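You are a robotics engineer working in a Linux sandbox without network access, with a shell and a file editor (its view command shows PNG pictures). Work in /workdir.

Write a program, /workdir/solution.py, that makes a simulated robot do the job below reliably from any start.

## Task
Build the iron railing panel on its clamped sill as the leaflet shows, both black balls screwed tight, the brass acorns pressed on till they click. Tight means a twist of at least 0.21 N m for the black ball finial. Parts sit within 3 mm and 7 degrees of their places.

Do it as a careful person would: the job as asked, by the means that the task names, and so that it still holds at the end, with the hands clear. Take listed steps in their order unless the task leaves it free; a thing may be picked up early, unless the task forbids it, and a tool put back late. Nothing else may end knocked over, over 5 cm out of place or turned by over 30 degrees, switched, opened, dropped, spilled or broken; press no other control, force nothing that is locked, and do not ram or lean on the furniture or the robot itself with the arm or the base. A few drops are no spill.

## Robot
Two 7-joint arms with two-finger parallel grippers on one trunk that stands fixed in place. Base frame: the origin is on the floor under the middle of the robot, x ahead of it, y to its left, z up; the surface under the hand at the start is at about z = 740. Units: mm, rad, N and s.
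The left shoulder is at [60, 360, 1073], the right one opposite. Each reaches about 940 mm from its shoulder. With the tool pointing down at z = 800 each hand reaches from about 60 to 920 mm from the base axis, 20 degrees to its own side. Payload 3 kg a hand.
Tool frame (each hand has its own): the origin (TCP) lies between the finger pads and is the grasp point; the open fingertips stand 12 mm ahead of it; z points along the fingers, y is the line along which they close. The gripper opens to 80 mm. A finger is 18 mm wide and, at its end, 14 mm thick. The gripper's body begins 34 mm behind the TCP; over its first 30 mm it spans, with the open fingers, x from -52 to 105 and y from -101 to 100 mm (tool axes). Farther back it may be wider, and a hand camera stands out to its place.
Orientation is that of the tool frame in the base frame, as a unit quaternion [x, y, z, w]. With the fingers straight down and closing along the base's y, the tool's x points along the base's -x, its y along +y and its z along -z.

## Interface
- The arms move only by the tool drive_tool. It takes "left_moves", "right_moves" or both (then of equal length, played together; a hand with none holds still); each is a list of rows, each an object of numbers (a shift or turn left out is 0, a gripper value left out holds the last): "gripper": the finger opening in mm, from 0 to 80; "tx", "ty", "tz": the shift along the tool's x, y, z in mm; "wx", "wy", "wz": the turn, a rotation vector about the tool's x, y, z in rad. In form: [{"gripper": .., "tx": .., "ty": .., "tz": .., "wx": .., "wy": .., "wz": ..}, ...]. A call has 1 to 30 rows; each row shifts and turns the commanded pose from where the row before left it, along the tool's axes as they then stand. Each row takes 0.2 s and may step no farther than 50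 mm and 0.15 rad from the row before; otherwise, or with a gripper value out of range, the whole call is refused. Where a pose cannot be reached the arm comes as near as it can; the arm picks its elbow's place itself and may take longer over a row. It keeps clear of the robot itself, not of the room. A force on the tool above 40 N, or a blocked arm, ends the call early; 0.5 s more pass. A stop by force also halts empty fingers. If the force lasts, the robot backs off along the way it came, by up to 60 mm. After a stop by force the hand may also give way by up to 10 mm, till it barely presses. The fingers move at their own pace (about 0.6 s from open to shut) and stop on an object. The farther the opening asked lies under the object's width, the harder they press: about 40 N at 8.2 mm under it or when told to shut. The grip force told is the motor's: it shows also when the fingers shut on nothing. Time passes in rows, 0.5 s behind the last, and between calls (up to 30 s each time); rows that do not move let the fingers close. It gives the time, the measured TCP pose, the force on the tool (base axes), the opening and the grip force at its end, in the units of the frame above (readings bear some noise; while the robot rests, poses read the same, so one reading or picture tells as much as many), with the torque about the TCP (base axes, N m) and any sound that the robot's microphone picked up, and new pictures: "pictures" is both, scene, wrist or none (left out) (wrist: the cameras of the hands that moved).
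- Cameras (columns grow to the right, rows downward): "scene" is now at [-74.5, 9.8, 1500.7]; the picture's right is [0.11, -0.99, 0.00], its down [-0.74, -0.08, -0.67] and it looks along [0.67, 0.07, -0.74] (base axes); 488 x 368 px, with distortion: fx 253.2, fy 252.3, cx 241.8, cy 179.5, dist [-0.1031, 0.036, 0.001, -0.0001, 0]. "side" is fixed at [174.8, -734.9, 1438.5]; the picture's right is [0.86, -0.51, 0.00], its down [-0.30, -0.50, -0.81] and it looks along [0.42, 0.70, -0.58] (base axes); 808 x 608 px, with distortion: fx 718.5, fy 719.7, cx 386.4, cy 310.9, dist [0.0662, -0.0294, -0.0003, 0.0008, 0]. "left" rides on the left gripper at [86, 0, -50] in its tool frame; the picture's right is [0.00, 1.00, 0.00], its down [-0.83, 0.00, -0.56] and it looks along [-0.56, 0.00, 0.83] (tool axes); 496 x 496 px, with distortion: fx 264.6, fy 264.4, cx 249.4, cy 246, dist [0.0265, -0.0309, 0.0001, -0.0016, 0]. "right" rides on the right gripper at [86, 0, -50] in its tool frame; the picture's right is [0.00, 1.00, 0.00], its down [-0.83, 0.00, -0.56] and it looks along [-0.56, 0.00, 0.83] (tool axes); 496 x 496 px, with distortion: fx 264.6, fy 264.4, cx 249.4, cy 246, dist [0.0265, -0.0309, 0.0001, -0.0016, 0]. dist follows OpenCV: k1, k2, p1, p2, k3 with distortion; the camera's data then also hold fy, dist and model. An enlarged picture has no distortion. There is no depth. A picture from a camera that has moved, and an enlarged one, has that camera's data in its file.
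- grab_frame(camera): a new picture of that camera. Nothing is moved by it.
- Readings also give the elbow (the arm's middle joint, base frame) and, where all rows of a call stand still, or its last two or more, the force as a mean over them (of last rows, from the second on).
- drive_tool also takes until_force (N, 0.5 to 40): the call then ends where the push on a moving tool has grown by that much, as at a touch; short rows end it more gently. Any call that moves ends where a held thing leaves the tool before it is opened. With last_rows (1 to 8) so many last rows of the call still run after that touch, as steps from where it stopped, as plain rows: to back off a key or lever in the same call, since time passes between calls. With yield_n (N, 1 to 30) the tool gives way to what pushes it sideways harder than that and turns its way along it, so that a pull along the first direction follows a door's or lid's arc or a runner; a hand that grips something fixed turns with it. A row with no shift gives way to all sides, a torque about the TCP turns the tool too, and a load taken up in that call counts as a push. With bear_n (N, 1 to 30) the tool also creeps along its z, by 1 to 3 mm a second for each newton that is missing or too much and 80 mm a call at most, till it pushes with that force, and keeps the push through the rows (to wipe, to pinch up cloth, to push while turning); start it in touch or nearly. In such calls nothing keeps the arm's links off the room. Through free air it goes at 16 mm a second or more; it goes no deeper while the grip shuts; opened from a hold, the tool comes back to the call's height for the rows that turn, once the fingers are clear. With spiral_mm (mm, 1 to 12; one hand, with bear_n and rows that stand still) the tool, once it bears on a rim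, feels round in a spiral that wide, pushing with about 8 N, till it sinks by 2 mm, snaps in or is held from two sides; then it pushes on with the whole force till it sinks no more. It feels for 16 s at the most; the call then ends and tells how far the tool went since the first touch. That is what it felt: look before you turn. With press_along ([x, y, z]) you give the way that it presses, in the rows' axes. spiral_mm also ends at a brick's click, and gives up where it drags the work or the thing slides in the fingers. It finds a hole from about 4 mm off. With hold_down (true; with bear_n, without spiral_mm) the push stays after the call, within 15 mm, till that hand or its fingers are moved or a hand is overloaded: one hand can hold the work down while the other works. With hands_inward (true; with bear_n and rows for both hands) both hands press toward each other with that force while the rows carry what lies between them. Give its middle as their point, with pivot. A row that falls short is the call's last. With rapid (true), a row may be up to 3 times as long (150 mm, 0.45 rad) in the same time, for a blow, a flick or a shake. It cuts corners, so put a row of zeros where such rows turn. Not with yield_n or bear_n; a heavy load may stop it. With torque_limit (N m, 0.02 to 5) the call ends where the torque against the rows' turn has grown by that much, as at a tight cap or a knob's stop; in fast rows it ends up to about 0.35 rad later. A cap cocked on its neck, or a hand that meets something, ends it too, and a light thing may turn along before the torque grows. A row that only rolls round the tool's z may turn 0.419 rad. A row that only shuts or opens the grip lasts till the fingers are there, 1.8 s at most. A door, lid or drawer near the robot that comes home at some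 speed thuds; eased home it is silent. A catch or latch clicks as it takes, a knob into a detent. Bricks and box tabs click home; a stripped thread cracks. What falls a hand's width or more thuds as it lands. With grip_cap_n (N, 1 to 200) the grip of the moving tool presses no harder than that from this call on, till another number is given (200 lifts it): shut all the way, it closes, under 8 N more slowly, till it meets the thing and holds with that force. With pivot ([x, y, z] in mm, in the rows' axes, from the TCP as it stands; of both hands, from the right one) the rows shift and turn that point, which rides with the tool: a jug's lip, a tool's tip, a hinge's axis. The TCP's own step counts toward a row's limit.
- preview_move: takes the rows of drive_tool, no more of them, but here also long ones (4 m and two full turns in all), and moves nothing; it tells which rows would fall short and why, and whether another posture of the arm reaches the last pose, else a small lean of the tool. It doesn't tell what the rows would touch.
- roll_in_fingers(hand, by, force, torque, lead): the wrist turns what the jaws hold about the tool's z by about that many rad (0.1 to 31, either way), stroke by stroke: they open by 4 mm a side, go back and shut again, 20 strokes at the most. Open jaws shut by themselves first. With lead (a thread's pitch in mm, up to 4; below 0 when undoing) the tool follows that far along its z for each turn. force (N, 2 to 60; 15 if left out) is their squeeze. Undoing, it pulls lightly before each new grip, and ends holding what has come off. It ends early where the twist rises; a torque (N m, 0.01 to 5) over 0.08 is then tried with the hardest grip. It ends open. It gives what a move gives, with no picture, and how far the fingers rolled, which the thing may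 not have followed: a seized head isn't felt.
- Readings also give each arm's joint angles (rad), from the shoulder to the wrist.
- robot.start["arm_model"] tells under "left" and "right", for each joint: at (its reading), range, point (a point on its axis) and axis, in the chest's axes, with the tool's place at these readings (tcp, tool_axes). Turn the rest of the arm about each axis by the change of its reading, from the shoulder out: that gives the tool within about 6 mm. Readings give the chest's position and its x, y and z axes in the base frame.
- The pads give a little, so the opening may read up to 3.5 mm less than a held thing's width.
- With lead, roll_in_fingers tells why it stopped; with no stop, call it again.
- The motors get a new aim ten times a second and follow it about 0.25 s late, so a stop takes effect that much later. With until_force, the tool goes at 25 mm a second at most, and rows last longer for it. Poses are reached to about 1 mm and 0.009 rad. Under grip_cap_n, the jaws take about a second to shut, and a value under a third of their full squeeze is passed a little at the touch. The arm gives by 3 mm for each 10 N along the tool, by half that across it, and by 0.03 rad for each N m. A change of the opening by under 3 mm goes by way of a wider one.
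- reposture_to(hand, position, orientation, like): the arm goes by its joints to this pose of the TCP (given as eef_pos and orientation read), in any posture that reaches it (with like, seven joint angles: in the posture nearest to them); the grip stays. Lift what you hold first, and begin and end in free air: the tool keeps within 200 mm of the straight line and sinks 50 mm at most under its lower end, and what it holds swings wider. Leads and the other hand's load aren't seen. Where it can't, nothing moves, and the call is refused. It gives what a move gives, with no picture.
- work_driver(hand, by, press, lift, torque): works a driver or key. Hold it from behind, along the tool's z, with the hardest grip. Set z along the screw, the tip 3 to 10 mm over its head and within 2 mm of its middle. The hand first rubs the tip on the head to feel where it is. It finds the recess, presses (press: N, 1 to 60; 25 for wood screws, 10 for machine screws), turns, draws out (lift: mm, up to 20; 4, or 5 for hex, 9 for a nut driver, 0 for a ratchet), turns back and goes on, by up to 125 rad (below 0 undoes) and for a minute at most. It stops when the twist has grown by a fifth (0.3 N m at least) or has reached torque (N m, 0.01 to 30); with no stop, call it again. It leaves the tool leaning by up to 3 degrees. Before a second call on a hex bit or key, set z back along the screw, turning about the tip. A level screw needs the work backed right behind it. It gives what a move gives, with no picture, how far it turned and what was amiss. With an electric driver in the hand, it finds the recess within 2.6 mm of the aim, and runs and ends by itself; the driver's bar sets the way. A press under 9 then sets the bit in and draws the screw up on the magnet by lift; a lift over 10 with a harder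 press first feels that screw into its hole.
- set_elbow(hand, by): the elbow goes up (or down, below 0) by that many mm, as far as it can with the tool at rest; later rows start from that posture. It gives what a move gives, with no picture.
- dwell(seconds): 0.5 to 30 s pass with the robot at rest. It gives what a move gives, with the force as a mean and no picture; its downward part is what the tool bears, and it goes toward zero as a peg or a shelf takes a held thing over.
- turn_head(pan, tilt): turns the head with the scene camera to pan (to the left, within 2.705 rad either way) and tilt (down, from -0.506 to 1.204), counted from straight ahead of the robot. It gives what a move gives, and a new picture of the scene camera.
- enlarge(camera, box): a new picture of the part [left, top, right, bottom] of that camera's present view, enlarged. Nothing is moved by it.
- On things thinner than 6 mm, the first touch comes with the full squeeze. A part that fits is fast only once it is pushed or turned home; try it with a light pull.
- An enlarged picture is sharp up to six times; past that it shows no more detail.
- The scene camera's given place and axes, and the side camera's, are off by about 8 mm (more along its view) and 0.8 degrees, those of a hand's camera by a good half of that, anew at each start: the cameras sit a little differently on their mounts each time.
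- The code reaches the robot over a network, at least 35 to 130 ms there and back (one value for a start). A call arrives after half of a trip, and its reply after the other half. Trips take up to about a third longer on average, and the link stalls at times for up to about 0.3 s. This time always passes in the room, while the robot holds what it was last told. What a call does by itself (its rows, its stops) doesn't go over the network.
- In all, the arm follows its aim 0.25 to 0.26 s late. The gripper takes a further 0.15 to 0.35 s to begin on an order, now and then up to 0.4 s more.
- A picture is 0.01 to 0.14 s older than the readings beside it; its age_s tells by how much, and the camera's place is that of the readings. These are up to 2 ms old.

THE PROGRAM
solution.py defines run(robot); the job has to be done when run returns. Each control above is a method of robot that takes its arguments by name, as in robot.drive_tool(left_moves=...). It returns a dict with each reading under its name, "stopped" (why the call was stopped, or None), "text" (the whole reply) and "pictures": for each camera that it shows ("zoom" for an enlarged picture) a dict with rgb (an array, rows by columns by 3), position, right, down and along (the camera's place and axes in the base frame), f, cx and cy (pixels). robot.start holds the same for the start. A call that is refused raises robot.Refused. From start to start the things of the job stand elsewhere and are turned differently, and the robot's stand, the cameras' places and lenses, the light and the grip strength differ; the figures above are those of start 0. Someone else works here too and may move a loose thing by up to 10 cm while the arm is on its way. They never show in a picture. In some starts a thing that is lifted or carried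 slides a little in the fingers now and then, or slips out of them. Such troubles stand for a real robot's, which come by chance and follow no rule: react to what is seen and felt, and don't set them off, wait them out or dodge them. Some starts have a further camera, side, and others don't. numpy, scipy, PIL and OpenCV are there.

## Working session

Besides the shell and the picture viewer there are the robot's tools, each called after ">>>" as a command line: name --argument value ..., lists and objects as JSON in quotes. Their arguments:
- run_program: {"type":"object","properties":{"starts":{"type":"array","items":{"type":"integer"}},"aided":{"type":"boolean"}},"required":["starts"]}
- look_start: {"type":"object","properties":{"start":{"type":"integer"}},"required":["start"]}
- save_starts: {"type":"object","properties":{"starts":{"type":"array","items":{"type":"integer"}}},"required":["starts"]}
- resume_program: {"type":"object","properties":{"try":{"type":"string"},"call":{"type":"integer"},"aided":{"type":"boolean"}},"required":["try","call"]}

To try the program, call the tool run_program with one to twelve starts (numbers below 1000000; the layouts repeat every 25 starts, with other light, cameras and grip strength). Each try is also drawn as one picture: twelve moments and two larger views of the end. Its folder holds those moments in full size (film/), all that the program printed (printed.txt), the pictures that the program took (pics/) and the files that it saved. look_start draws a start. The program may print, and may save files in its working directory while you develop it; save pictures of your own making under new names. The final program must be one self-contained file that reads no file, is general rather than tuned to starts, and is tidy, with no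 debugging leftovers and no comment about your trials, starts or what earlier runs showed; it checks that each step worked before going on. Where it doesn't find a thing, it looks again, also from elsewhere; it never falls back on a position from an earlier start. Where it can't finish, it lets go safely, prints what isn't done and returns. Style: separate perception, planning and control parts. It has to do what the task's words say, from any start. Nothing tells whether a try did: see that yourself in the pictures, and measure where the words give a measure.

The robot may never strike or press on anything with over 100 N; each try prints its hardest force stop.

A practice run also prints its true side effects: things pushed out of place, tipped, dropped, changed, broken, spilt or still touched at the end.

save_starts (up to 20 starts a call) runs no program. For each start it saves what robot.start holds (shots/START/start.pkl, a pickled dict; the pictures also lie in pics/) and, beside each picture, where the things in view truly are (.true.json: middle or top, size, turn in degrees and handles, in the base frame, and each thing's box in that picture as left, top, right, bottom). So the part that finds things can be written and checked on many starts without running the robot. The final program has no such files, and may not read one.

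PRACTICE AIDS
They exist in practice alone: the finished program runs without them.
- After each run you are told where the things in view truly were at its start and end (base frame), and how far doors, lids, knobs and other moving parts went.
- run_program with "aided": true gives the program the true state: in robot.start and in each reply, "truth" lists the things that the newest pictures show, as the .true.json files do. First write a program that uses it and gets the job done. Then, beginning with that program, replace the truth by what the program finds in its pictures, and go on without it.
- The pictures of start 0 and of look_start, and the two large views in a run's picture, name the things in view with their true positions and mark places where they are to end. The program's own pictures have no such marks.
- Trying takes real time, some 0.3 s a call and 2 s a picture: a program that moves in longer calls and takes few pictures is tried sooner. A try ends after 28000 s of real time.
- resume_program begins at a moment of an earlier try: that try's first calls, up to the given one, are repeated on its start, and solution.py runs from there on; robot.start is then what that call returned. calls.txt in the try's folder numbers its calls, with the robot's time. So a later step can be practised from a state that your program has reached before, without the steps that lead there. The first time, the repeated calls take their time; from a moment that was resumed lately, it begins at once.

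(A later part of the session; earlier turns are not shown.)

```bash
cd /workdir; cat src/00_head.py src/10_geometry.py src/20_drawings.py
```

```text
"""Builds the iron railing panel on its clamped sill.

The file has five parts: geometry, the kit's drawings, perception, planning and
control, followed by the job itself. Units are mm, rad and N.
"""

import itertools
from dataclasses import dataclass, field

import cv2
import numpy as np
from scipy.optimize import least_squares
from scipy.spatial.transform import Rotation
# ======================================================================
# Geometry
# ======================================================================

EX, EY, EZ = np.eye(3)


def unit(v):
    v = np.asarray(v, float)
    return v / max(np.linalg.norm(v), 1e-9)


def rotation(vector):
    return Rotation.from_rotvec(np.array(vector, float)).as_matrix()


def turn_vector(matrix):
    return Rotation.from_matrix(np.array(matrix)).as_rotvec()


def pose(position=(0, 0, 0), axes=None):
    """A rigid pose as a 4 x 4 matrix."""
    out = np.eye(4)
    out[:3, 3] = position
    if axes is not None:
        out[:3, :3] = axes
    return out


def turned(vector):
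    return pose(axes=rotation(vector))


def axes_from(z, y):
    """Right-handed axes with this z, and y as near to the given one as can be."""
    z = unit(z)
    x = unit(np.cross(y, z))
    return np.column_stack([x, np.cross(z, x), z])


def inverse(frame):
    return pose(-frame[:3, :3].T @ frame[:3, 3], frame[:3, :3].T)


def apply(frame, points):
    return np.asarray(points, float) @ frame[:3, :3].T + frame[:3, 3]


def shifted(frame, shift):
    """The pose moved along the base axes."""
    return pose(frame[:3, 3] + shift, frame[:3, :3])


def turned_about(frame, point, vector):
    """The pose turned about a point by a rotation vector in the base axes."""
    turn = rotation(vector)
    return pose(point - turn @ point, turn) @ frame


def nudged(frame, step):
    """The pose after a small step (shift, turn) along its own axes."""
    return frame @ pose(step[:3], rotation(step[3:]))


def between(a, b, share):
    turn = turn_vector(a[:3, :3].T @ b[:3, :3])
    return pose(a[:3, 3] + share * (b[:3, 3] - a[:3, 3]), a[:3, :3] @ rotation(share * turn))


def apart(a, b):
    """Distance (mm) and angle (rad) between two poses."""
    return (float(np.linalg.norm(a[:3, 3] - b[:3, 3])),
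            float(np.linalg.norm(turn_vector(a[:3, :3].T @ b[:3, :3]))))


def angle_between(a, b):
    return float(np.arccos(np.clip(unit(a) @ unit(b), -1, 1)))


def heading_of(frame):
    return float(np.arctan2(frame[1, 0], frame[0, 0]))


def tool_down(heading):
    """Axes of a tool that points down; at heading 0 its camera looks ahead."""
    return rotation(EZ * heading) @ np.diag([-1.0, 1.0, -1.0])


class Boxes:
    """A set of rounded boxes: centres, axes, half sizes and rounding radii."""

    def __init__(self, centre, axes, half, radius):
        self.centre, self.axes, self.half, self.radius = centre, axes, half, radius

    @classmethod
    def spanning(cls, spans):
        """From rows (x0, x1, y0, y1, z0, z1) or the same with a radius."""
        rows = np.array([tuple(s) + (0.0,) * (7 - len(s)) for s in spans], float).reshape(-1, 7)
        low, high = rows[:, 0:6:2], rows[:, 1:6:2]
        return cls((low + high) / 2, np.tile(np.eye(3), (len(rows), 1, 1)), np.abs(high - low) / 2, rows[:, 6])

    @classmethod
    def capsule(cls, a, b, radius):
        a, b = np.asarray(a, float), np.asarray(b, float)
        along = unit(b - a)
        axes = axes_from(along, np.eye(3)[np.argmin(np.abs(along))])
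        half = np.array([[0, 0, np.linalg.norm(b - a) / 2]])
        return cls(((a + b) / 2)[None], axes[None], half, np.array([float(radius)]))

    @classmethod
    def joined(cls, sets):
        sets = list(sets) or [cls.spanning([])]
        return cls(*(np.concatenate([getattr(s, key) for s in sets]) for key in ("centre", "axes", "half", "radius")))

    def __len__(self):
        return len(self.radius)

    def placed(self, frames):
        """The set under one pose, or under each of many in turn."""
        frames = np.asarray(frames).reshape(-1, 4, 4)
        turn = frames[:, :3, :3]
        centre = np.einsum("nij,kj->nki", turn, self.centre) + frames[:, None, :3, 3]
        return Boxes(centre.reshape(-1, 3), (turn[:, None] @ self.axes[None]).reshape(-1, 3, 3),
                     np.tile(self.half, (len(frames), 1)), np.tile(self.radius, len(frames)))

    def grown(self, margin):
        return Boxes(self.centre, self.axes, self.half, self.radius + margin)

    def corners(self):
        signs = np.array(list(itertools.product((-1, 1), repeat=3)))
        local = signs[None] * (self.half + self.radius[:, None])[:, None]
        return self.centre[:, None] + np.einsum("nij,nkj->nki", self.axes, local)

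    def gaps(self, other, most=80.0):
        """For each box a lower bound of its distance to the other set, told up to `most`."""
        out = np.full(len(self), most)
        if not len(self) or not len(other):
            return out
        local = np.einsum("nmi,mij->nmj", self.centre[:, None] - other.centre[None], other.axes)
        outside = local - np.clip(local, -other.half, other.half)
        reach = np.linalg.norm(self.half, axis=1) + self.radius
        i, j = np.nonzero(np.linalg.norm(outside, axis=2) - reach[:, None] - other.radius < most)
        if not len(i):
            return out
        mine, theirs = self.axes[i].transpose(0, 2, 1), other.axes[j].transpose(0, 2, 1)
        offset = self.centre[i] - other.centre[j]
        line = offset
        for _ in range(2):
            near = np.einsum("pk,pki->pi", np.clip(np.einsum("pi,pki->pk", line, theirs),
                                                   -other.half[j], other.half[j]), theirs)
            line = offset + np.einsum("pk,pki->pi", np.clip(np.einsum("pi,pki->pk", near - offset, mine),
                                                            -self.half[i], self.half[i]), mine)
        crossed = np.cross(mine[:, :, None], theirs[:, None]).reshape(-1, 9, 3)
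        ways = np.concatenate([mine, theirs, crossed, (line - near)[:, None]], axis=1)
        length = np.linalg.norm(ways, axis=2)
        ways = ways / np.maximum(length, 1e-9)[..., None]
        gap = (np.abs(ways @ offset[..., None]) - np.abs(ways @ self.axes[i]) @ self.half[i][..., None]
               - np.abs(ways @ other.axes[j]) @ other.half[j][..., None])[..., 0]
        gap = np.where(length > 1e-3, gap, -np.inf).max(axis=1) - self.radius[i] - other.radius[j]
        np.minimum.at(out, i, gap)
        return out
# ======================================================================
# The kit's drawings
# ======================================================================

SILL_HEIGHT = 28.0
SEAT_HEIGHT = 28.8
HOLE_PITCH = 37.5
TENON = 22.0
SHOULDER = 135.0
RAIL_THICKNESS = 8.0
THREAD_PITCH = 1.25
TENON_PLAY = 0.125


@dataclass
class Shape:
    """A rigid thing, as convex pieces for the pictures and as boxes for the planner.

    `rests` are the ways it can lie, the usual one first, as poses over the spot of the table
    under its middle. It looks the same after a turn by `period` about its own z."""
    name: str
    colour: str
    pieces: list
    boxes: Boxes
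    middle: np.ndarray
    period: float
    rough: list = field(default_factory=list)
    rests: list = field(default_factory=list)

    def __post_init__(self):
        self.middle = np.array(self.middle, float)
        self.points = np.vstack(self.pieces + self.rough)
        self.reach = float(np.linalg.norm(self.points - self.middle, axis=1).max())

    def lying(self, turn, raised=0.0):
        """Its pose when turned that way, with the lowest point on the table or raised over it."""
        axes = rotation(turn) if np.ndim(turn) == 1 else turn
        middle = axes @ self.middle
        return pose([-middle[0], -middle[1], raised - (self.points @ axes.T)[:, 2].min()], axes)


def loft(*rings):
    """A convex piece through rings of (outline, height)."""
    return np.vstack([np.c_[outline, np.full(len(outline), z)] for outline, z in rings])


def oblong(x, y=None):
    return np.array([(-1, -1), (1, -1), (1, 1), (-1, 1)]) * (x / 2, (x if y is None else y) / 2)


def polygon(radius, corners=16):
    angles = (np.arange(corners) + 0.5) * 2 * np.pi / corners
    return radius * np.c_[np.cos(angles), np.sin(angles)]


def bevelled(width, bevel):
    """A square with its corners cut."""
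    return np.vstack([oblong(width, width - 2 * bevel), oblong(width - 2 * bevel, width)])


def slab(x, y, low, high, at=(0, 0)):
    return loft((oblong(x, y) + at, low), (oblong(x, y) + at, high))


def tenon():
    return loft((oblong(5.5), -TENON), (bevelled(9.8, 0.8), 2.9 - TENON), (bevelled(9.8, 0.8), 0))


def draw_scroll():
    strap = np.array([(2, 8), (3.3, 15), (5.4, 20), (8.1, 25), (11.8, 30), (16, 35), (19.8, 40), (22.6, 45),
                      (24.2, 50), (24.5, 54.5), (23.8, 59), (21.5, 64), (17.8, 67.6), (12.8, 68.9), (8.4, 67.5),
                      (5.1, 64), (3.9, 59), (4.8, 54.4), (7.3, 51.4), (10.5, 50.8), (12.9, 52.7)])
    way = np.gradient(strap, axis=0)
    across = way[:, ::-1] * (1, -1) / np.linalg.norm(way, axis=1, keepdims=True) * 1.5
    pieces = [tenon(), slab(15.5, 15.5, 0, 8.4)]
    for side, k in itertools.product((-1, 1), range(len(strap) - 1)):
        quad = np.vstack([strap[k:k + 2] + across[k:k + 2], strap[k:k + 2] - across[k:k + 2]]) * (side, 1)
        pieces.append(np.vstack([np.c_[np.full(4, x), quad] for x in (-7.1, 7.1)]))
    boxes = Boxes.spanning([(-5, 5, -5, 5, -TENON, 0), (-8, 8, -8, 8, 0, 9), (-7, 7, -9, 9, 9, 24),
                            (-7, 7, -18, 18, 24, 36), (-7, 7, -26, 26, 36, 70.5)])
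    shape = Shape("scroll", "iron", pieces, boxes, (0, 0, 24.5), np.pi)
    flat = rotation(EY * np.pi / 2)
    leans = [(0, 0), (0.42, 0), (-0.42, 0), (0, 0.45), (0, -0.45), (-0.15, 0.9), (-0.15, -0.9), (-0.25, 1.4), (-0.25, -1.4)]
    shape.rests = [shape.lying(rotation(EY * pitch) @ rotation(EX * roll) @ flat) for pitch, roll in leans]
    return shape


def draw_bar():
    pin = loft((polygon(3.9, 10), SHOULDER), (polygon(3.9, 10), SHOULDER + 18), (polygon(1.85, 10), SHOULDER + 21))
    square = bevelled(13.85, 0.8)
    pieces = [tenon(), loft((square, 0), (square, 29)), loft((square, 113), (square, SHOULDER)), pin]
    twist = loft((polygon(8.2, 10), 29), (polygon(8.2, 10), 113))
    boxes = Boxes.spanning([(-5, 5, -5, 5, -TENON, 0), (-8, 8, -8, 8, 0, SHOULDER),
                            (-4, 4, -4, 4, SHOULDER, SHOULDER + 21)])
    shape = Shape("bar", "iron", pieces, boxes, (0, 0, 67), np.pi / 2, rough=[twist])
    shape.rests = [shape.lying(EY * (np.pi / 2 + pitch)) for pitch in (0, 0.2, -0.2)]
    return shape


def draw_post(*stretches):
    """The post, with the outline taken from these stretches of its shaft."""
    stud = loft((polygon(3.9, 10), SHOULDER), (polygon(3.9, 10), SHOULDER + 19))
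    square = bevelled(15.55, 0.5)
    pieces = [tenon()] + [loft((square, low), (square, high)) for low, high in stretches]
    boxes = Boxes.spanning([(-5, 5, -5, 5, -TENON, 0), (-8, 8, -8, 8, 0, SHOULDER),
                            (-4, 4, -4, 4, SHOULDER, SHOULDER + 19)])
    shape = Shape("post", "iron", pieces, boxes, (0, 0, 66), np.pi / 2, rough=[stud, loft((square, 0), (square, SHOULDER))])
    shape.rests = [shape.lying(EY * (np.pi / 2 + pitch)) for pitch in (0, 0.2, -0.2)]
    return shape


def draw_rail():
    half = RAIL_THICKNESS / 2
    hole = polygon(5.1, 12)
    cell = hole / np.abs(hole).max(axis=1, keepdims=True) * 12.5
    pieces = [slab(25, 5.5, -half, half, (0, side * 165.25)) for side in (-1, 1)]
    pieces += [slab(25, 50, -half, half, (0, 75 * k + 37.5)) for k in range(-2, 2)]
    for k, n in itertools.product(range(-2, 3), range(12)):
        wedge = np.vstack([hole[[n - 1, n]], cell[[n - 1, n]]]) + (0, 75 * k)
        pieces.append(loft((wedge, -half), (wedge, half)))
    shape = Shape("rail", "iron", pieces, Boxes.spanning([(-12.5, 12.5, -168, 168, -half, half)]), (0, 0, 0), np.pi)
    shape.rests = [shape.lying(EY * roll) for roll in (0, 0.3, -0.3, 0.6, -0.6)]
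    return shape


def draw_ball():
    head = loft((polygon(9.8, 8), 12.1), (polygon(14.35, 8), 19.1), (polygon(14.35, 8), 30.7), (polygon(8, 8), 37.6))
    stem = loft((polygon(11), 0), (polygon(11), 12))
    boxes = Boxes.spanning([(-4, 4, -4, 4, 6, 12, 6), (-6, 6, -6, 6, 20, 30, 8)])
    shape = Shape("ball", "iron", [stem, head], boxes, (0, 0, 19), np.pi / 4)
    shape.rests = [shape.lying(EY * pitch) for pitch in (0, 0.27, 1.55, 2.3, np.pi)]
    return shape


def draw_acorn():
    rings = ((8.4, 0), (8.4, 17)), ((13.2, 16.6), (14.5, 23), (12.5, 24)), ((1.8, 38), (2.4, 42.9))
    dome = (12.5, 24), (12.25, 28), (11.2, 32.7), (8.15, 36.8), (3.6, 39.3)
    pieces = [loft(*((polygon(r), z) for r, z in ring)) for ring in (*rings, dome)]
    boxes = Boxes.spanning([(-3, 3, -3, 3, 5.5, 12, 5.5), (-5, 5, -5, 5, 22, 33, 9.5)])
    shape = Shape("acorn", "brass", pieces, boxes, (0, 0, 21.3), 0.0)
    shape.rests = [shape.lying(EY * pitch) for pitch in (0, 0.18, 1.3, 1.9)]
    return shape


def draw_fixture(name, colour, period, *slabs):
    """A fixed thing of slabs (x size, y size, bottom, top[, centre]) over its foot on the table."""
    pieces = [slab(*s) for s in slabs]
    boxes = Boxes.spanning([np.column_stack([p.min(axis=0), p.max(axis=0)]).ravel() for p in pieces])
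    shape = Shape(name, colour, pieces, boxes, (0, 0, max(s[3] for s in slabs) / 2), period)
    shape.rests = [np.eye(4)]
    return shape


def draw_leaflet():
    slope = np.arctan2(134, 265)
    lean = pose((-96.5, 0, 0), rotation(EY * slope))
    sheet = apply(lean, slab(2, 420, 0, 297))
    boxes = Boxes.joined([Boxes.spanning([(-2, 60, -211, 211, 0, 297)]).placed(lean),
                          Boxes.spanning([(-96, 97, -211, 211, 0, 20), (0, 97, -211, 211, 0, 200)])])
    shape = Shape("leaflet", "paper", [sheet], boxes, (-30, 0, 132), 2 * np.pi)
    shape.rests = [np.eye(4)]
    return shape


SCROLL, BAR, RAIL, BALL, ACORN = draw_scroll(), draw_bar(), draw_rail(), draw_ball(), draw_acorn()
POST, POST_ENDS = draw_post((0, SHOULDER)), draw_post((0, 8), (SHOULDER - 8, SHOULDER))
UPRIGHTS, FINIALS = (BAR, POST), (BALL, ACORN)
KIT = (RAIL, BALL, BALL, ACORN, ACORN, ACORN, SCROLL, SCROLL, SCROLL, SCROLL)
LEAFLET = draw_leaflet()
RACK = draw_fixture("rack", "walnut", np.pi, (144, 164, 0, 28), (144, 188, 0, 4))
BLOCK = draw_fixture("block", "walnut", np.pi, (124, 129, 0, 28), (124, 153, 0, 4))
BATTEN = draw_fixture("batten", "walnut", np.pi, (58, 16, 0, 12))
SILL = draw_fixture("sill", "iron", np.pi, (70, 418, 0, 6), (26, 340, 0, SILL_HEIGHT),
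                    *((24, 38, 0, 35, (0, y)) for y in (-182, 182)),
                    *((14, 14, 0, 41, (0, y)) for y in (-186, 186)),
                    *((12, 12, 0, 12, (x, y)) for x in (-25, 25) for y in (-198, 198)))
SILL_PLATE = SILL.pieces.pop(0)
BLOCK_SOCKETS = [(x, y, 28) for x in (-40, 40) for y in (-43, 43)]
BLOCK_TOPS = [(-40, 0, 28), (40, 0, 28), (0, 43, 28), (0, -43, 28)]
RACK_SOCKETS = [(BAR, (50, y, 28)) for y in (-60, 0, 60)] + [(POST, (-50, y, 28)) for y in (-30, 30)]
SOCKETS = {"sill": [(0, HOLE_PITCH * hole, SEAT_HEIGHT) for hole in range(-4, 5)],
           "rack": [socket for _, socket in RACK_SOCKETS], "block": BLOCK_SOCKETS}

# The leaflet's steps: the part, the holes of the sill that it goes in or over, and its height.
RAIL_TOP = SEAT_HEIGHT + SHOULDER + RAIL_THICKNESS
STEPS = ((SCROLL, (-3, -1, 1, 3), SEAT_HEIGHT), (BAR, (-2, 0, 2), SEAT_HEIGHT), (POST, (-4, 4), SEAT_HEIGHT),
         (RAIL, (0,), RAIL_TOP - RAIL_THICKNESS / 2), (BALL, (-4, 4), RAIL_TOP), (ACORN, (-2, 0, 2), RAIL_TOP))
PANEL = [(shape, pose((0, HOLE_PITCH * hole, height))) for shape, holes, height in STEPS for hole in holes]

# The bench in the sill's frame: its top, the fences behind it and on its left, and a fence post.
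BENCH_TOP = (-238, 460, -598, 598)
FENCES = [(540, 900, -2000, 2000, -740, 1500), (-2000, 900, 684, 1000, -740, 1500), (-775, -672, 596, 700, -740, 1500)]
# The robot's own plate and the head's pole, in the base frame.
ROBOT_PLATE = (-200, 175, -520, 520, 700, 740)
HEAD_POLE = (-160, -60, -45, 45, 740, 1560)


@dataclass(eq=False)
class Thing:
    """A thing on the bench, the views that show it there, the holds that failed on it and the spots it was dragged from.

    It is fixed, loose, held, fitted or missing."""
    shape: Shape
    frame: np.ndarray
    state: str = "loose"
    views: list = field(default_factory=list)
    failed: list = field(default_factory=list)
    trail: list = field(default_factory=list)

    @property
    def middle(self):
        return apply(self.frame, self.shape.middle)

    @property
    def points(self):
        return apply(self.frame, self.shape.points)

    def boxes(self):
        return self.shape.boxes.placed(self.frame)
```

```bash
cd /workdir; cat src/30_views.py src/33_calibration.py
```

```text
# ======================================================================
# Perception: pictures and outlines
# ======================================================================

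CAMERA_TILT = np.arctan2(0.5623, 0.8269)
CAMERA_MOUNT = pose((86, 0, -50), axes_from((-np.sin(CAMERA_TILT), 0, np.cos(CAMERA_TILT)),
                                            (-np.cos(CAMERA_TILT), 0, -np.sin(CAMERA_TILT))))


def colour_tone(image, colour):
    """Below 0 where a picture, scaled so that the table is white, shows this colour."""
    r, g, b = np.moveaxis(image, -1, 0)
    if colour == "iron":
        return np.maximum((r - 0.55 * np.minimum(b, 0.9) - 0.2) / 0.1, (g - 1.35 * r - 0.07) / 0.05)
    if colour == "brass":
        return (b - 0.62 * g + 0.04) / 0.12
    if colour == "walnut":
        return np.maximum(g - 0.68, 2 * (b - 0.97 * r)) / 0.12
    return np.maximum(1.17 * r - b, 0.6 - r) / 0.12


class View:
    """A picture with its camera. `image` is scaled so that the bare table is (1, 1, 1);
    `robot` holds the robot's boxes at that moment: all of them, and the dark ones."""

    def __init__(self, image, frame, lens, distortion=(0, 0, 0, 0, 0), valid=None, robot=None):
        self.image, self.frame, self.robot = image, frame, robot
        self.lens = np.array(lens, float)
        self.distortion = np.array(distortion, float)
        self.height, self.width = image.shape[:2]
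        self.valid = np.ones((self.height, self.width), bool) if valid is None else valid
        self._tones = {}

    @property
    def eye(self):
        return self.frame[:3, 3]

    def tone(self, colour):
        if colour not in self._tones:
            self._tones[colour] = colour_tone(self.image, colour).astype(np.float32)
        return self._tones[colour]

    def depth(self, points):
        return (np.asarray(points) - self.eye) @ self.frame[:3, 2]

    def scale(self, point):
        """Pixels per mm at that point."""
        return self.lens[0] / max(self.depth(point), 1.0)

    def project(self, points):
        local = (np.asarray(points, float) - self.eye) @ self.frame[:3, :3]
        flat = local[..., :2] / np.maximum(local[..., 2:], 1.0)
        if self.distortion.any():
            k1, k2, p1, p2, _ = self.distortion
            x, y = flat[..., 0], flat[..., 1]
            square = np.minimum(x * x + y * y, 2.0)
            gain = 1 + k1 * square + k2 * square ** 2
            flat = np.stack([x * gain + 2 * p1 * x * y + p2 * (square + 2 * x * x),
                             y * gain + p1 * (square + 2 * y * y) + 2 * p2 * x * y], axis=-1)
        return flat * self.lens[:2] + self.lens[2:]

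    def shows(self, points, border=0):
        pixels = self.project(points)
        inside = (pixels >= border) & (pixels <= (self.width - 1 - border, self.height - 1 - border))
        return inside.all(axis=-1) & (self.depth(points) > 10)

    def rays(self, pixels):
        fx, fy, cx, cy = self.lens
        flat = cv2.undistortPoints(np.array(pixels, float).reshape(-1, 1, 2),
                                   np.array([[fx, 0, cx], [0, fy, cy], [0, 0, 1]]), self.distortion).reshape(-1, 2)
        rays = np.c_[flat, np.ones(len(flat))] @ self.frame[:3, :3].T
        return rays / np.linalg.norm(rays, axis=1, keepdims=True)

    def flattened(self, centre, half, pixel):
        """The level plane through `centre` as a camera at the same place would see it looking
        straight down: columns run along x, rows against y, `pixel` mm apart."""
        columns, rows = (int(round(h / pixel)) for h in np.broadcast_to(half, 2))
        x, y = np.meshgrid(np.arange(-columns, columns + 1) * pixel, np.arange(rows, -rows - 1, -1) * pixel)
        points = np.stack([x, y, np.zeros_like(x)], axis=-1) + centre
        pixels = self.project(points).astype(np.float32)
        spread = 0.4 * pixel * self.scale(centre)
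        image = cv2.GaussianBlur(self.image, (0, 0), spread) if 0.6 < spread < 6 else self.image
        image = cv2.remap(image, pixels[..., 0], pixels[..., 1], cv2.INTER_LINEAR)
        focal = (self.eye[2] - centre[2]) / pixel
        offset = (self.eye - centre) / pixel
        return View(image, pose(self.eye, np.diag([1.0, -1.0, -1.0])),
                    (focal, focal, columns + offset[0], rows - offset[1]), valid=self.shows(points, 1),
                    robot=self.robot)

    def paint(self, canvas, pieces, frame, value=255, zoom=1):
        """Fills the outlines of convex pieces; returns each one's corners in order round it."""
        points = apply(frame, np.vstack(pieces))
        ahead = self.depth(points) > 5
        pixels = np.clip((self.project(points) + 0.5) * zoom - 0.5, -30000, 30000).astype(np.float32)
        rings, first = [], 0
        for piece in pieces:
            mine = slice(first, first + len(piece))
            first += len(piece)
            order = cv2.convexHull(pixels[mine], returnPoints=False)[:, 0] if ahead[mine].all() else []
            if len(order):
                cv2.fillConvexPoly(canvas, np.round(pixels[mine][order] * 16).astype(np.int32), value, cv2.LINE_8, 4)
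            rings.append(piece[order])
        return rings

    def silhouette(self, shape, frame):
        """The share of each pixel that the shape covers."""
        canvas = np.zeros((self.height * 3, self.width * 3), np.uint8)
        self.paint(canvas, shape.pieces + shape.rough, frame, zoom=3)
        return cv2.resize(canvas, (self.width, self.height), interpolation=cv2.INTER_AREA).astype(np.float32) / 255

    def distances(self, boxes, stride=4):
        """For each pixel the distance to the nearest box, from rays `stride` pixels apart."""
        columns, rows = -(-self.width // stride), -(-self.height // stride)
        grid = np.stack(np.meshgrid(np.arange(columns), np.arange(rows)), axis=-1) * stride + (stride - 1) / 2
        nearest = ray_hits(self.eye, self.rays(grid), boxes).reshape(rows, columns).astype(np.float32)
        nearest = cv2.erode(nearest, cv2.getStructuringElement(cv2.MORPH_CROSS, (3, 3)))
        return np.repeat(np.repeat(nearest, stride, axis=0), stride, axis=1)[:self.height, :self.width]


def ray_hits(eye, rays, boxes):
    """How far each ray goes before it enters a box."""
    nearest = np.full(len(rays), 1e6)
    size, offset = boxes.half + boxes.radius[:, None], boxes.centre - eye
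    bound, distance = (size ** 2).sum(axis=1), (offset ** 2).sum(axis=1)
    ray, box = np.nonzero((distance - np.maximum(rays @ offset.T, 0) ** 2 < bound))
    start = -np.einsum("mi,mij->mj", offset, boxes.axes)[box]
    way = np.einsum("pi,pij->pj", rays[ray], boxes.axes[box])
    way[np.abs(way) < 1e-9] = 1e-9
    one, two = (-size[box] - start) / way, (size[box] - start) / way
    enter, leave = np.minimum(one, two).max(axis=1), np.maximum(one, two).min(axis=1)
    hit = (enter < leave) & (enter > 0)
    np.minimum.at(nearest, ray[hit], enter[hit])
    return nearest


@dataclass
class Sight:
    """A view, the pixels in it that can tell something about the thing looked for, and the
    boxes that this thing may stand in or behind."""
    view: View
    open: np.ndarray
    screens: Boxes

    def evidence(self, colour):
        return np.clip(-self.view.tone(colour), -1, 1) * self.open

    def outline(self, shape, frame):
        points, normals = outline(self.view, shape, frame)
        way = apply(frame, points) - self.view.eye
        length = np.linalg.norm(way, axis=1)
        bare = ray_hits(self.view.eye, way / length[:, None], self.screens) > length - 1.0
        return points[bare], normals[bare]


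def sample(image, pixels):
    pixels = np.asarray(pixels, np.float32)
    rows = pixels.reshape(len(pixels), -1, 2)
    values = cv2.remap(image, rows[..., 0], rows[..., 1], cv2.INTER_LINEAR, borderMode=cv2.BORDER_CONSTANT)
    return values.reshape(pixels.shape[:-1])


def outline(view, shape, frame):
    """Points of the shape that lie on its outline in the view, and the outward normals there."""
    canvas = np.zeros((view.height * 2, view.width * 2), np.uint8)
    rings = view.paint(canvas, shape.pieces + shape.rough, frame, zoom=2)[:len(shape.pieces)]
    rings = [ring for ring in rings if len(ring) > 2]
    if not rings:
        return np.zeros((0, 3)), np.zeros((0, 2))
    first, last = np.vstack(rings), np.vstack([np.roll(ring, -1, axis=0) for ring in rings])
    way = view.project(apply(frame, last)) - view.project(apply(frame, first))
    length = np.linalg.norm(way, axis=1)
    spacing = max(2.5, view.scale(apply(frame, shape.middle)) * shape.reach / 45)
    count = np.minimum(np.round(length / spacing + 0.15), 200).astype(int)
    edge = np.repeat(np.arange(len(first)), count)
    if not len(edge):
        return np.zeros((0, 3)), np.zeros((0, 2))
    share = (np.arange(len(edge)) - np.repeat(np.cumsum(count) - count, count) + 0.5) / count[edge]
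    points = first[edge] + share[:, None] * (last - first)[edge]
    normals = (way[:, ::-1] * (1, -1) / np.maximum(length, 1e-9)[:, None])[edge]
    pixels = view.project(apply(frame, points))
    clear = np.ones(len(points), bool)
    for out in (1.3, 2.6):
        clear &= sample(canvas, (pixels + out * normals) * 2 + 0.5) < 100
    return points[clear], normals[clear]


def find_edges(sight, colour, pixels, normals, reach):
    """For outline points: how far outward the colour's border lies, and which of them can be seen."""
    steps = np.arange(-reach - 3, reach + 4)
    line = pixels[:, None] + steps[None, :, None] * normals[:, None]
    aside = normals[:, None, ::-1] * (1, -1)
    tone = np.clip(sight.view.tone(colour), -1.6, 4.0)
    profile = sum(sample(tone, line + k * aside) for k in (-1, 0, 1)) / 3
    open_line = sample(sight.open.astype(np.uint8) * 255, line) > 250
    seen = open_line[:, reach + 1:reach + 6].all(axis=1)
    rise = (profile[:, 4:] - profile[:, :-4] + 1.5 * (profile[:, 3:-1] - profile[:, 1:-3])) / 2.5
    inner = rise[:, 1:-1]
    usable = open_line[:, 5:-1] & open_line[:, 3:-3] & (inner >= rise[:, 2:]) & (inner >= rise[:, :-2])
    usable &= np.minimum(profile[:, :-6], profile[:, 1:-5]) < 0.4
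    weight = np.where(usable, np.sqrt(np.maximum(inner, 0)), 0) * np.exp(-0.5 * (steps[3:-3] / (reach + 1)) ** 2)
    best = weight.argmax(axis=1)
    index = np.arange(len(pixels))
    a, b, c = rise[index, best], rise[index, best + 1], rise[index, best + 2]
    offset = best - reach + np.clip(0.5 * (a - c) / np.minimum(a - 2 * b + c, -1e-6), -0.5, 0.5)
    return np.where(seen & (b > 0.3) & (weight[index, best] > 0), offset, np.nan), seen


@dataclass
class Fit:
    """A pose, the share of the outline that could be seen, and how well that agrees, from 0 to 1."""
    frame: np.ndarray
    seen: float
    match: float

    def good(self, match, seen=0.1):
        return self.match >= match and self.seen >= seen


def fit_outline(shape, frame, sights, freedom, farthest):
    """Moves the shape till its outlines lie on the colour's borders in all sights.

    `freedom` is a 6 x n matrix of the steps (shift and turn of the shape's middle, base axes)
    by which the true pose may well differ from the given one. Borders are looked for up to
    `farthest` mm off at first."""
    centre = apply(frame, shape.middle)

    def posed(amounts):
        step = freedom @ amounts
        return shifted(turned_about(frame, centre, step[3:]), step[:3])

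    amounts = np.zeros(freedom.shape[1])
    for reach in [1.2 * farthest, *np.geomspace(1.2 * farthest, 1.2, int(4 + np.log2(farthest))), 1.2]:
        here, found = posed(amounts), []
        for sight in sights:
            points, normals = sight.outline(shape, here)
            if not len(points):
                continue
            scale = sight.view.scale(centre)
            pixels = sight.view.project(apply(here, points))
            offset, _ = find_edges(sight, shape.colour, pixels, normals, int(max(2, reach * scale)))
            ok = np.isfinite(offset)
            found.append((sight.view, points[ok], normals[ok], (pixels * normals).sum(axis=1)[ok] + offset[ok],
                          max(0.6, 0.3 * reach * scale)))

        def misses(values):
            moved = posed(values)
            return np.concatenate([np.zeros(0)] + [((view.project(apply(moved, points)) * normals).sum(axis=1) - aims)
                                                   / spread for view, points, normals, aims, spread in found])

        for _ in range(3):
            miss = misses(amounts)
            slope = np.column_stack([(misses(amounts + 1e-3 * e) - miss) / 1e-3 for e in np.eye(len(amounts))])
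            weight = 0.3 / (1 + miss ** 2) ** 1.5
            amounts = amounts - np.linalg.solve(slope.T @ (weight[:, None] * slope) + np.eye(len(amounts)),
                                                slope.T @ (weight * miss) + amounts)
    return judge(shape, posed(amounts), sights)


def judge(shape, frame, sights):
    shares, agree, count = [], 0, 0
    for sight in sights:
        points, normals = sight.outline(shape, frame)
        if not len(points):
            continue
        slack = max(1.6, sight.view.scale(apply(frame, shape.middle)) * (0.7 + shape.reach / 300))
        offset, seen = find_edges(sight, shape.colour, sight.view.project(apply(frame, points)), normals,
                                  int(slack) + 1)
        shares.append(seen.mean())
        count += seen.sum()
        agree += np.nansum(1 / (1 + (offset / slack) ** 4))
    return Fit(frame, float(np.mean(shares or 0.0)), agree / max(count, 1))


def freedom_of(shift, turn, axes=None):
    """Steps of so many mm along, and rad about, three axes."""
    axes = np.eye(3) if axes is None else axes
    steps = np.zeros((6, 6))
    steps[:3, :3] = axes * np.broadcast_to(shift, 3)
    steps[3:, 3:] = axes * np.broadcast_to(turn, 3)
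    return steps


def without_spin(freedom, shape, frame):
    """The same steps less the turn about the part's long axis, of which its outline tells little."""
    if shape is SCROLL:
        return freedom
    axis = frame[:3, 1 if shape is RAIL else 2]
    return np.vstack([freedom[:3], freedom[3:] - np.outer(axis, axis @ freedom[3:])])


def fit_either_way(shape, frame, sights, freedom):
    """The fit of a bar or post that may lie end for end, or slid along its length, from this pose."""
    flips = (np.eye(4), pose(EZ * SHOULDER, rotation(EX * np.pi)))
    fits = [fit_outline(shape, frame @ pose(EZ * slide) @ flip, sights, freedom, 5.0)
            for flip in flips for slide in (0, -8, 8, -16, 16, -24, 24)]
    return max(fits, key=lambda fit: fit.match + judge(POST_ENDS if shape is POST else shape, fit.frame, sights).match)


def match_templates(shape, poses, flats, pixel, half):
    """The best (score, pose) of these poses when shifted by up to `half` mm along flattened sights."""
    best = (-1.0, None)
    masked, rim = (0.0, 60 / pixel) if shape is LEAFLET else (-0.5, max(1.5, 2.0 / pixel))
    evidence = [np.where(flat.open, flat.evidence(shape.colour), masked).astype(np.float32) for flat in flats]
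    anchor = apply(poses[0], shape.middle)
    for frame in poses:
        score = 0
        for flat, signs in zip(flats, evidence):
            template, corner = template_of(flat.view, shape, frame, rim)
            spot = flat.view.project(np.r_[anchor[:2], flat.view.eye[2] - flat.view.lens[0] * pixel])
            origin = tuple(int(v) for v in np.round(spot - corner))
            score = score + cv2.filter2D(signs, -1, template, anchor=origin, borderType=cv2.BORDER_REPLICATE)
        score /= 2 * len(flats)
        row, column = (size // 2 for size in score.shape)
        span = int(half / pixel)
        _, peak, _, at = cv2.minMaxLoc(score[row - span:row + span + 1, column - span:column + span + 1])
        if peak > best[0]:
            best = (peak, shifted(frame, np.r_[(np.array(at) - span) * (pixel, -pixel), 0]))
    return best


def template_of(view, shape, frame, rim):
    """The shape's silhouette with a negative rim round it, and the pixel of its top left corner."""
    points = apply(frame, shape.points)
    foot = np.r_[apply(frame, shape.middle)[:2], points[:, 2].min()]
    pixels = view.project(np.vstack([points, foot, foot + EZ * 30, foot - EZ * 30]))
    corner = np.floor(pixels.min(axis=0) - 2 * rim - 2)
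    width, height = (np.ceil(pixels.max(axis=0) + 2 * rim + 2) - corner).astype(int)
    small = View(np.zeros((height, width), np.uint8), view.frame, view.lens - np.r_[0, 0, corner])
    inside = small.silhouette(shape, frame)
    away = cv2.distanceTransform((inside < 0.4).astype(np.uint8), cv2.DIST_L2, 3)
    around = ((away > 1.2) & (away <= 1.2 + rim)).astype(np.float32)
    return inside / inside.sum() - around / around.sum(), corner
# ======================================================================
# Perception: the sill and the cameras' mounts
# ======================================================================

def picture_frame(picture):
    return pose(picture["position"], axes_from(picture["along"], picture["down"]))


def picture_view(picture, frame, white=(1, 1, 1), robot=None):
    lens = (picture["f"], picture.get("fy", picture["f"]), picture["cx"], picture["cy"])
    image = np.asarray(picture["rgb"], np.float32) / np.asarray(white, np.float32)
    return View(image, frame, lens, picture.get("dist", np.zeros(5)), robot=robot)


def table_colour(pixels):
    """The colour of the bare wood, which most of these pixels are to show, or None if they do not agree."""
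    if len(pixels) < 150:
        return None
    hue = np.log((pixels[:, ::2] + 1) / (pixels[:, 1:2] + 1))
    wood = pixels[(np.abs(hue - np.median(hue, axis=0)) < 0.12).all(axis=1)]
    if len(wood) < 0.35 * len(pixels):
        return None
    return np.median(wood[wood[:, 1] >= np.percentile(wood[:, 1], 30)], axis=0)


def hole_centres(sill):
    return apply(sill, [(0, HOLE_PITCH * k, SILL_HEIGHT) for k in range(-4, 5)])


def find_sill(view, centre, half, headings, pixel):
    """(score, pose) of the sill near `centre`, by its red plate, dark bar, holes and clamps."""
    flat = view.flattened(centre + EZ * SILL_HEIGHT, half, pixel)
    image = np.where(flat.valid[..., None], np.minimum(flat.image, 1.15), 1).astype(np.float32)
    holes = [slab(11, 11, SILL_HEIGHT, SILL_HEIGHT, (0, HOLE_PITCH * k)) for k in range(-4, 5)]
    layers = (([SILL_PLATE], (0.8, 0.42, 0.45)), (SILL.pieces[:1], (0.36, 0.4, 0.52)),
              (holes, (0.1, 0.1, 0.12)), (SILL.pieces[1:], (0.8, 0.92, 1.15)))
    best = (-1.0, None)
    for heading in headings:
        frame = pose(centre, rotation(EZ * heading))
        pixels = flat.project(apply(frame, SILL.points))
        corner = np.floor(pixels.min(axis=0) - 10 / pixel)
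        width, height = (np.ceil(pixels.max(axis=0) + 10 / pixel) - corner).astype(int)
        if width >= flat.width or height >= flat.height:
            continue
        canvas = np.ones((height * 3, width * 3, 3), np.float32)
        small = View(canvas[::3, ::3], flat.frame, flat.lens - np.r_[0, 0, corner])
        for pieces, colour in layers:
            small.paint(canvas, pieces, frame, colour, zoom=3)
        template = cv2.resize(canvas, (width, height), interpolation=cv2.INTER_AREA)
        _, score, _, spot = cv2.minMaxLoc(cv2.matchTemplate(sill_features(image), sill_features(template),
                                                            cv2.TM_CCOEFF_NORMED))
        if score > best[0]:
            best = (score, shifted(frame, np.r_[(spot - corner) * (pixel, -pixel), 0]))
    return best


def sill_features(image):
    r, g, b = np.moveaxis(image, -1, 0)
    return np.dstack([g, 2.5 * (r - g), b - g]).astype(np.float32)


def spot_holes(view, sill, reach):
    """(index, pixel) of the sill's holes that show clearly within `reach` mm of where they should."""
    pixel, rim = 0.4, 22
    steps = np.abs(np.arange(-rim, rim + 1)) * pixel
    template = np.clip((np.maximum(steps[:, None], steps[None]) - 5.5) / 0.8, -0.5, 0.5).astype(np.float32)
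    heading = np.degrees(np.arctan2(sill[1, 0], sill[0, 0]))
    template = cv2.warpAffine(template, cv2.getRotationMatrix2D((rim, rim), heading, 1), template.shape,
                              borderMode=cv2.BORDER_REPLICATE)
    found = []
    for index, centre in enumerate(hole_centres(sill)):
        if not view.shows(centre, 10 * view.scale(centre)):
            continue
        flat = view.flattened(centre, reach + rim * pixel, pixel)
        score = cv2.matchTemplate(np.log(flat.image[..., 1] + flat.image[..., 2] + 0.1), template,
                                  cv2.TM_CCOEFF_NORMED)
        row, column = np.unravel_index(score.argmax(), score.shape)
        if score[row, column] < 0.72 or min(row, column) < 1 or max(row, column) > len(score) - 2:
            continue
        shift = [at + 0.5 * (a - c) / (a - 2 * b + c) - (len(score) - 1) / 2
                 for at, (a, b, c) in ((column, score[row, column - 1:column + 2]), (row, score[row - 1:row + 2, column]))]
        found.append((index, view.project(centre + np.r_[shift[0], -shift[1], 0] * pixel)))
    return found


def calibrate(shots, sill):
    """From (view, frame as given) of the sill by one hand: (the mount's correction, the sill's pose, error in mm)."""
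    def unpack(values):
        return pose(values[:3], rotation(values[3:6])), pose(sill[:3, 3] + values[6:9],
                                                             rotation(EZ * values[9]) @ sill[:3, :3])

    def aim_views(values):
        mount, frame = unpack(values)
        for view, given in shots:
            view.frame = given @ mount
        return frame

    spread = np.array([5, 5, 5, 0.008, 0.008, 0.008, 20, 20, 5, 0.05])
    values = np.zeros(10)
    for reach in (16, 4):
        frame = aim_views(values)
        spotted = [spot_holes(view, frame, reach) for view, _ in shots]
        if sum(len(holes) >= 3 for holes in spotted) < 3:
            return None

        def misses(trial):
            centres = hole_centres(aim_views(trial))
            return np.concatenate([(view.project(centres[index]) - pixel) / view.scale(centres[index]) / 0.15
                                   for (view, _), holes in zip(shots, spotted) for index, pixel in holes]
                                  + [trial / spread])

        values = least_squares(misses, values, x_scale=spread, loss="soft_l1").x
        result = least_squares(misses, values, x_scale=spread, loss="cauchy", f_scale=2.0)
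        values = result.x
    return (*unpack(values), 0.15 * float(np.percentile(np.abs(result.fun[:-10]), 75)))
```

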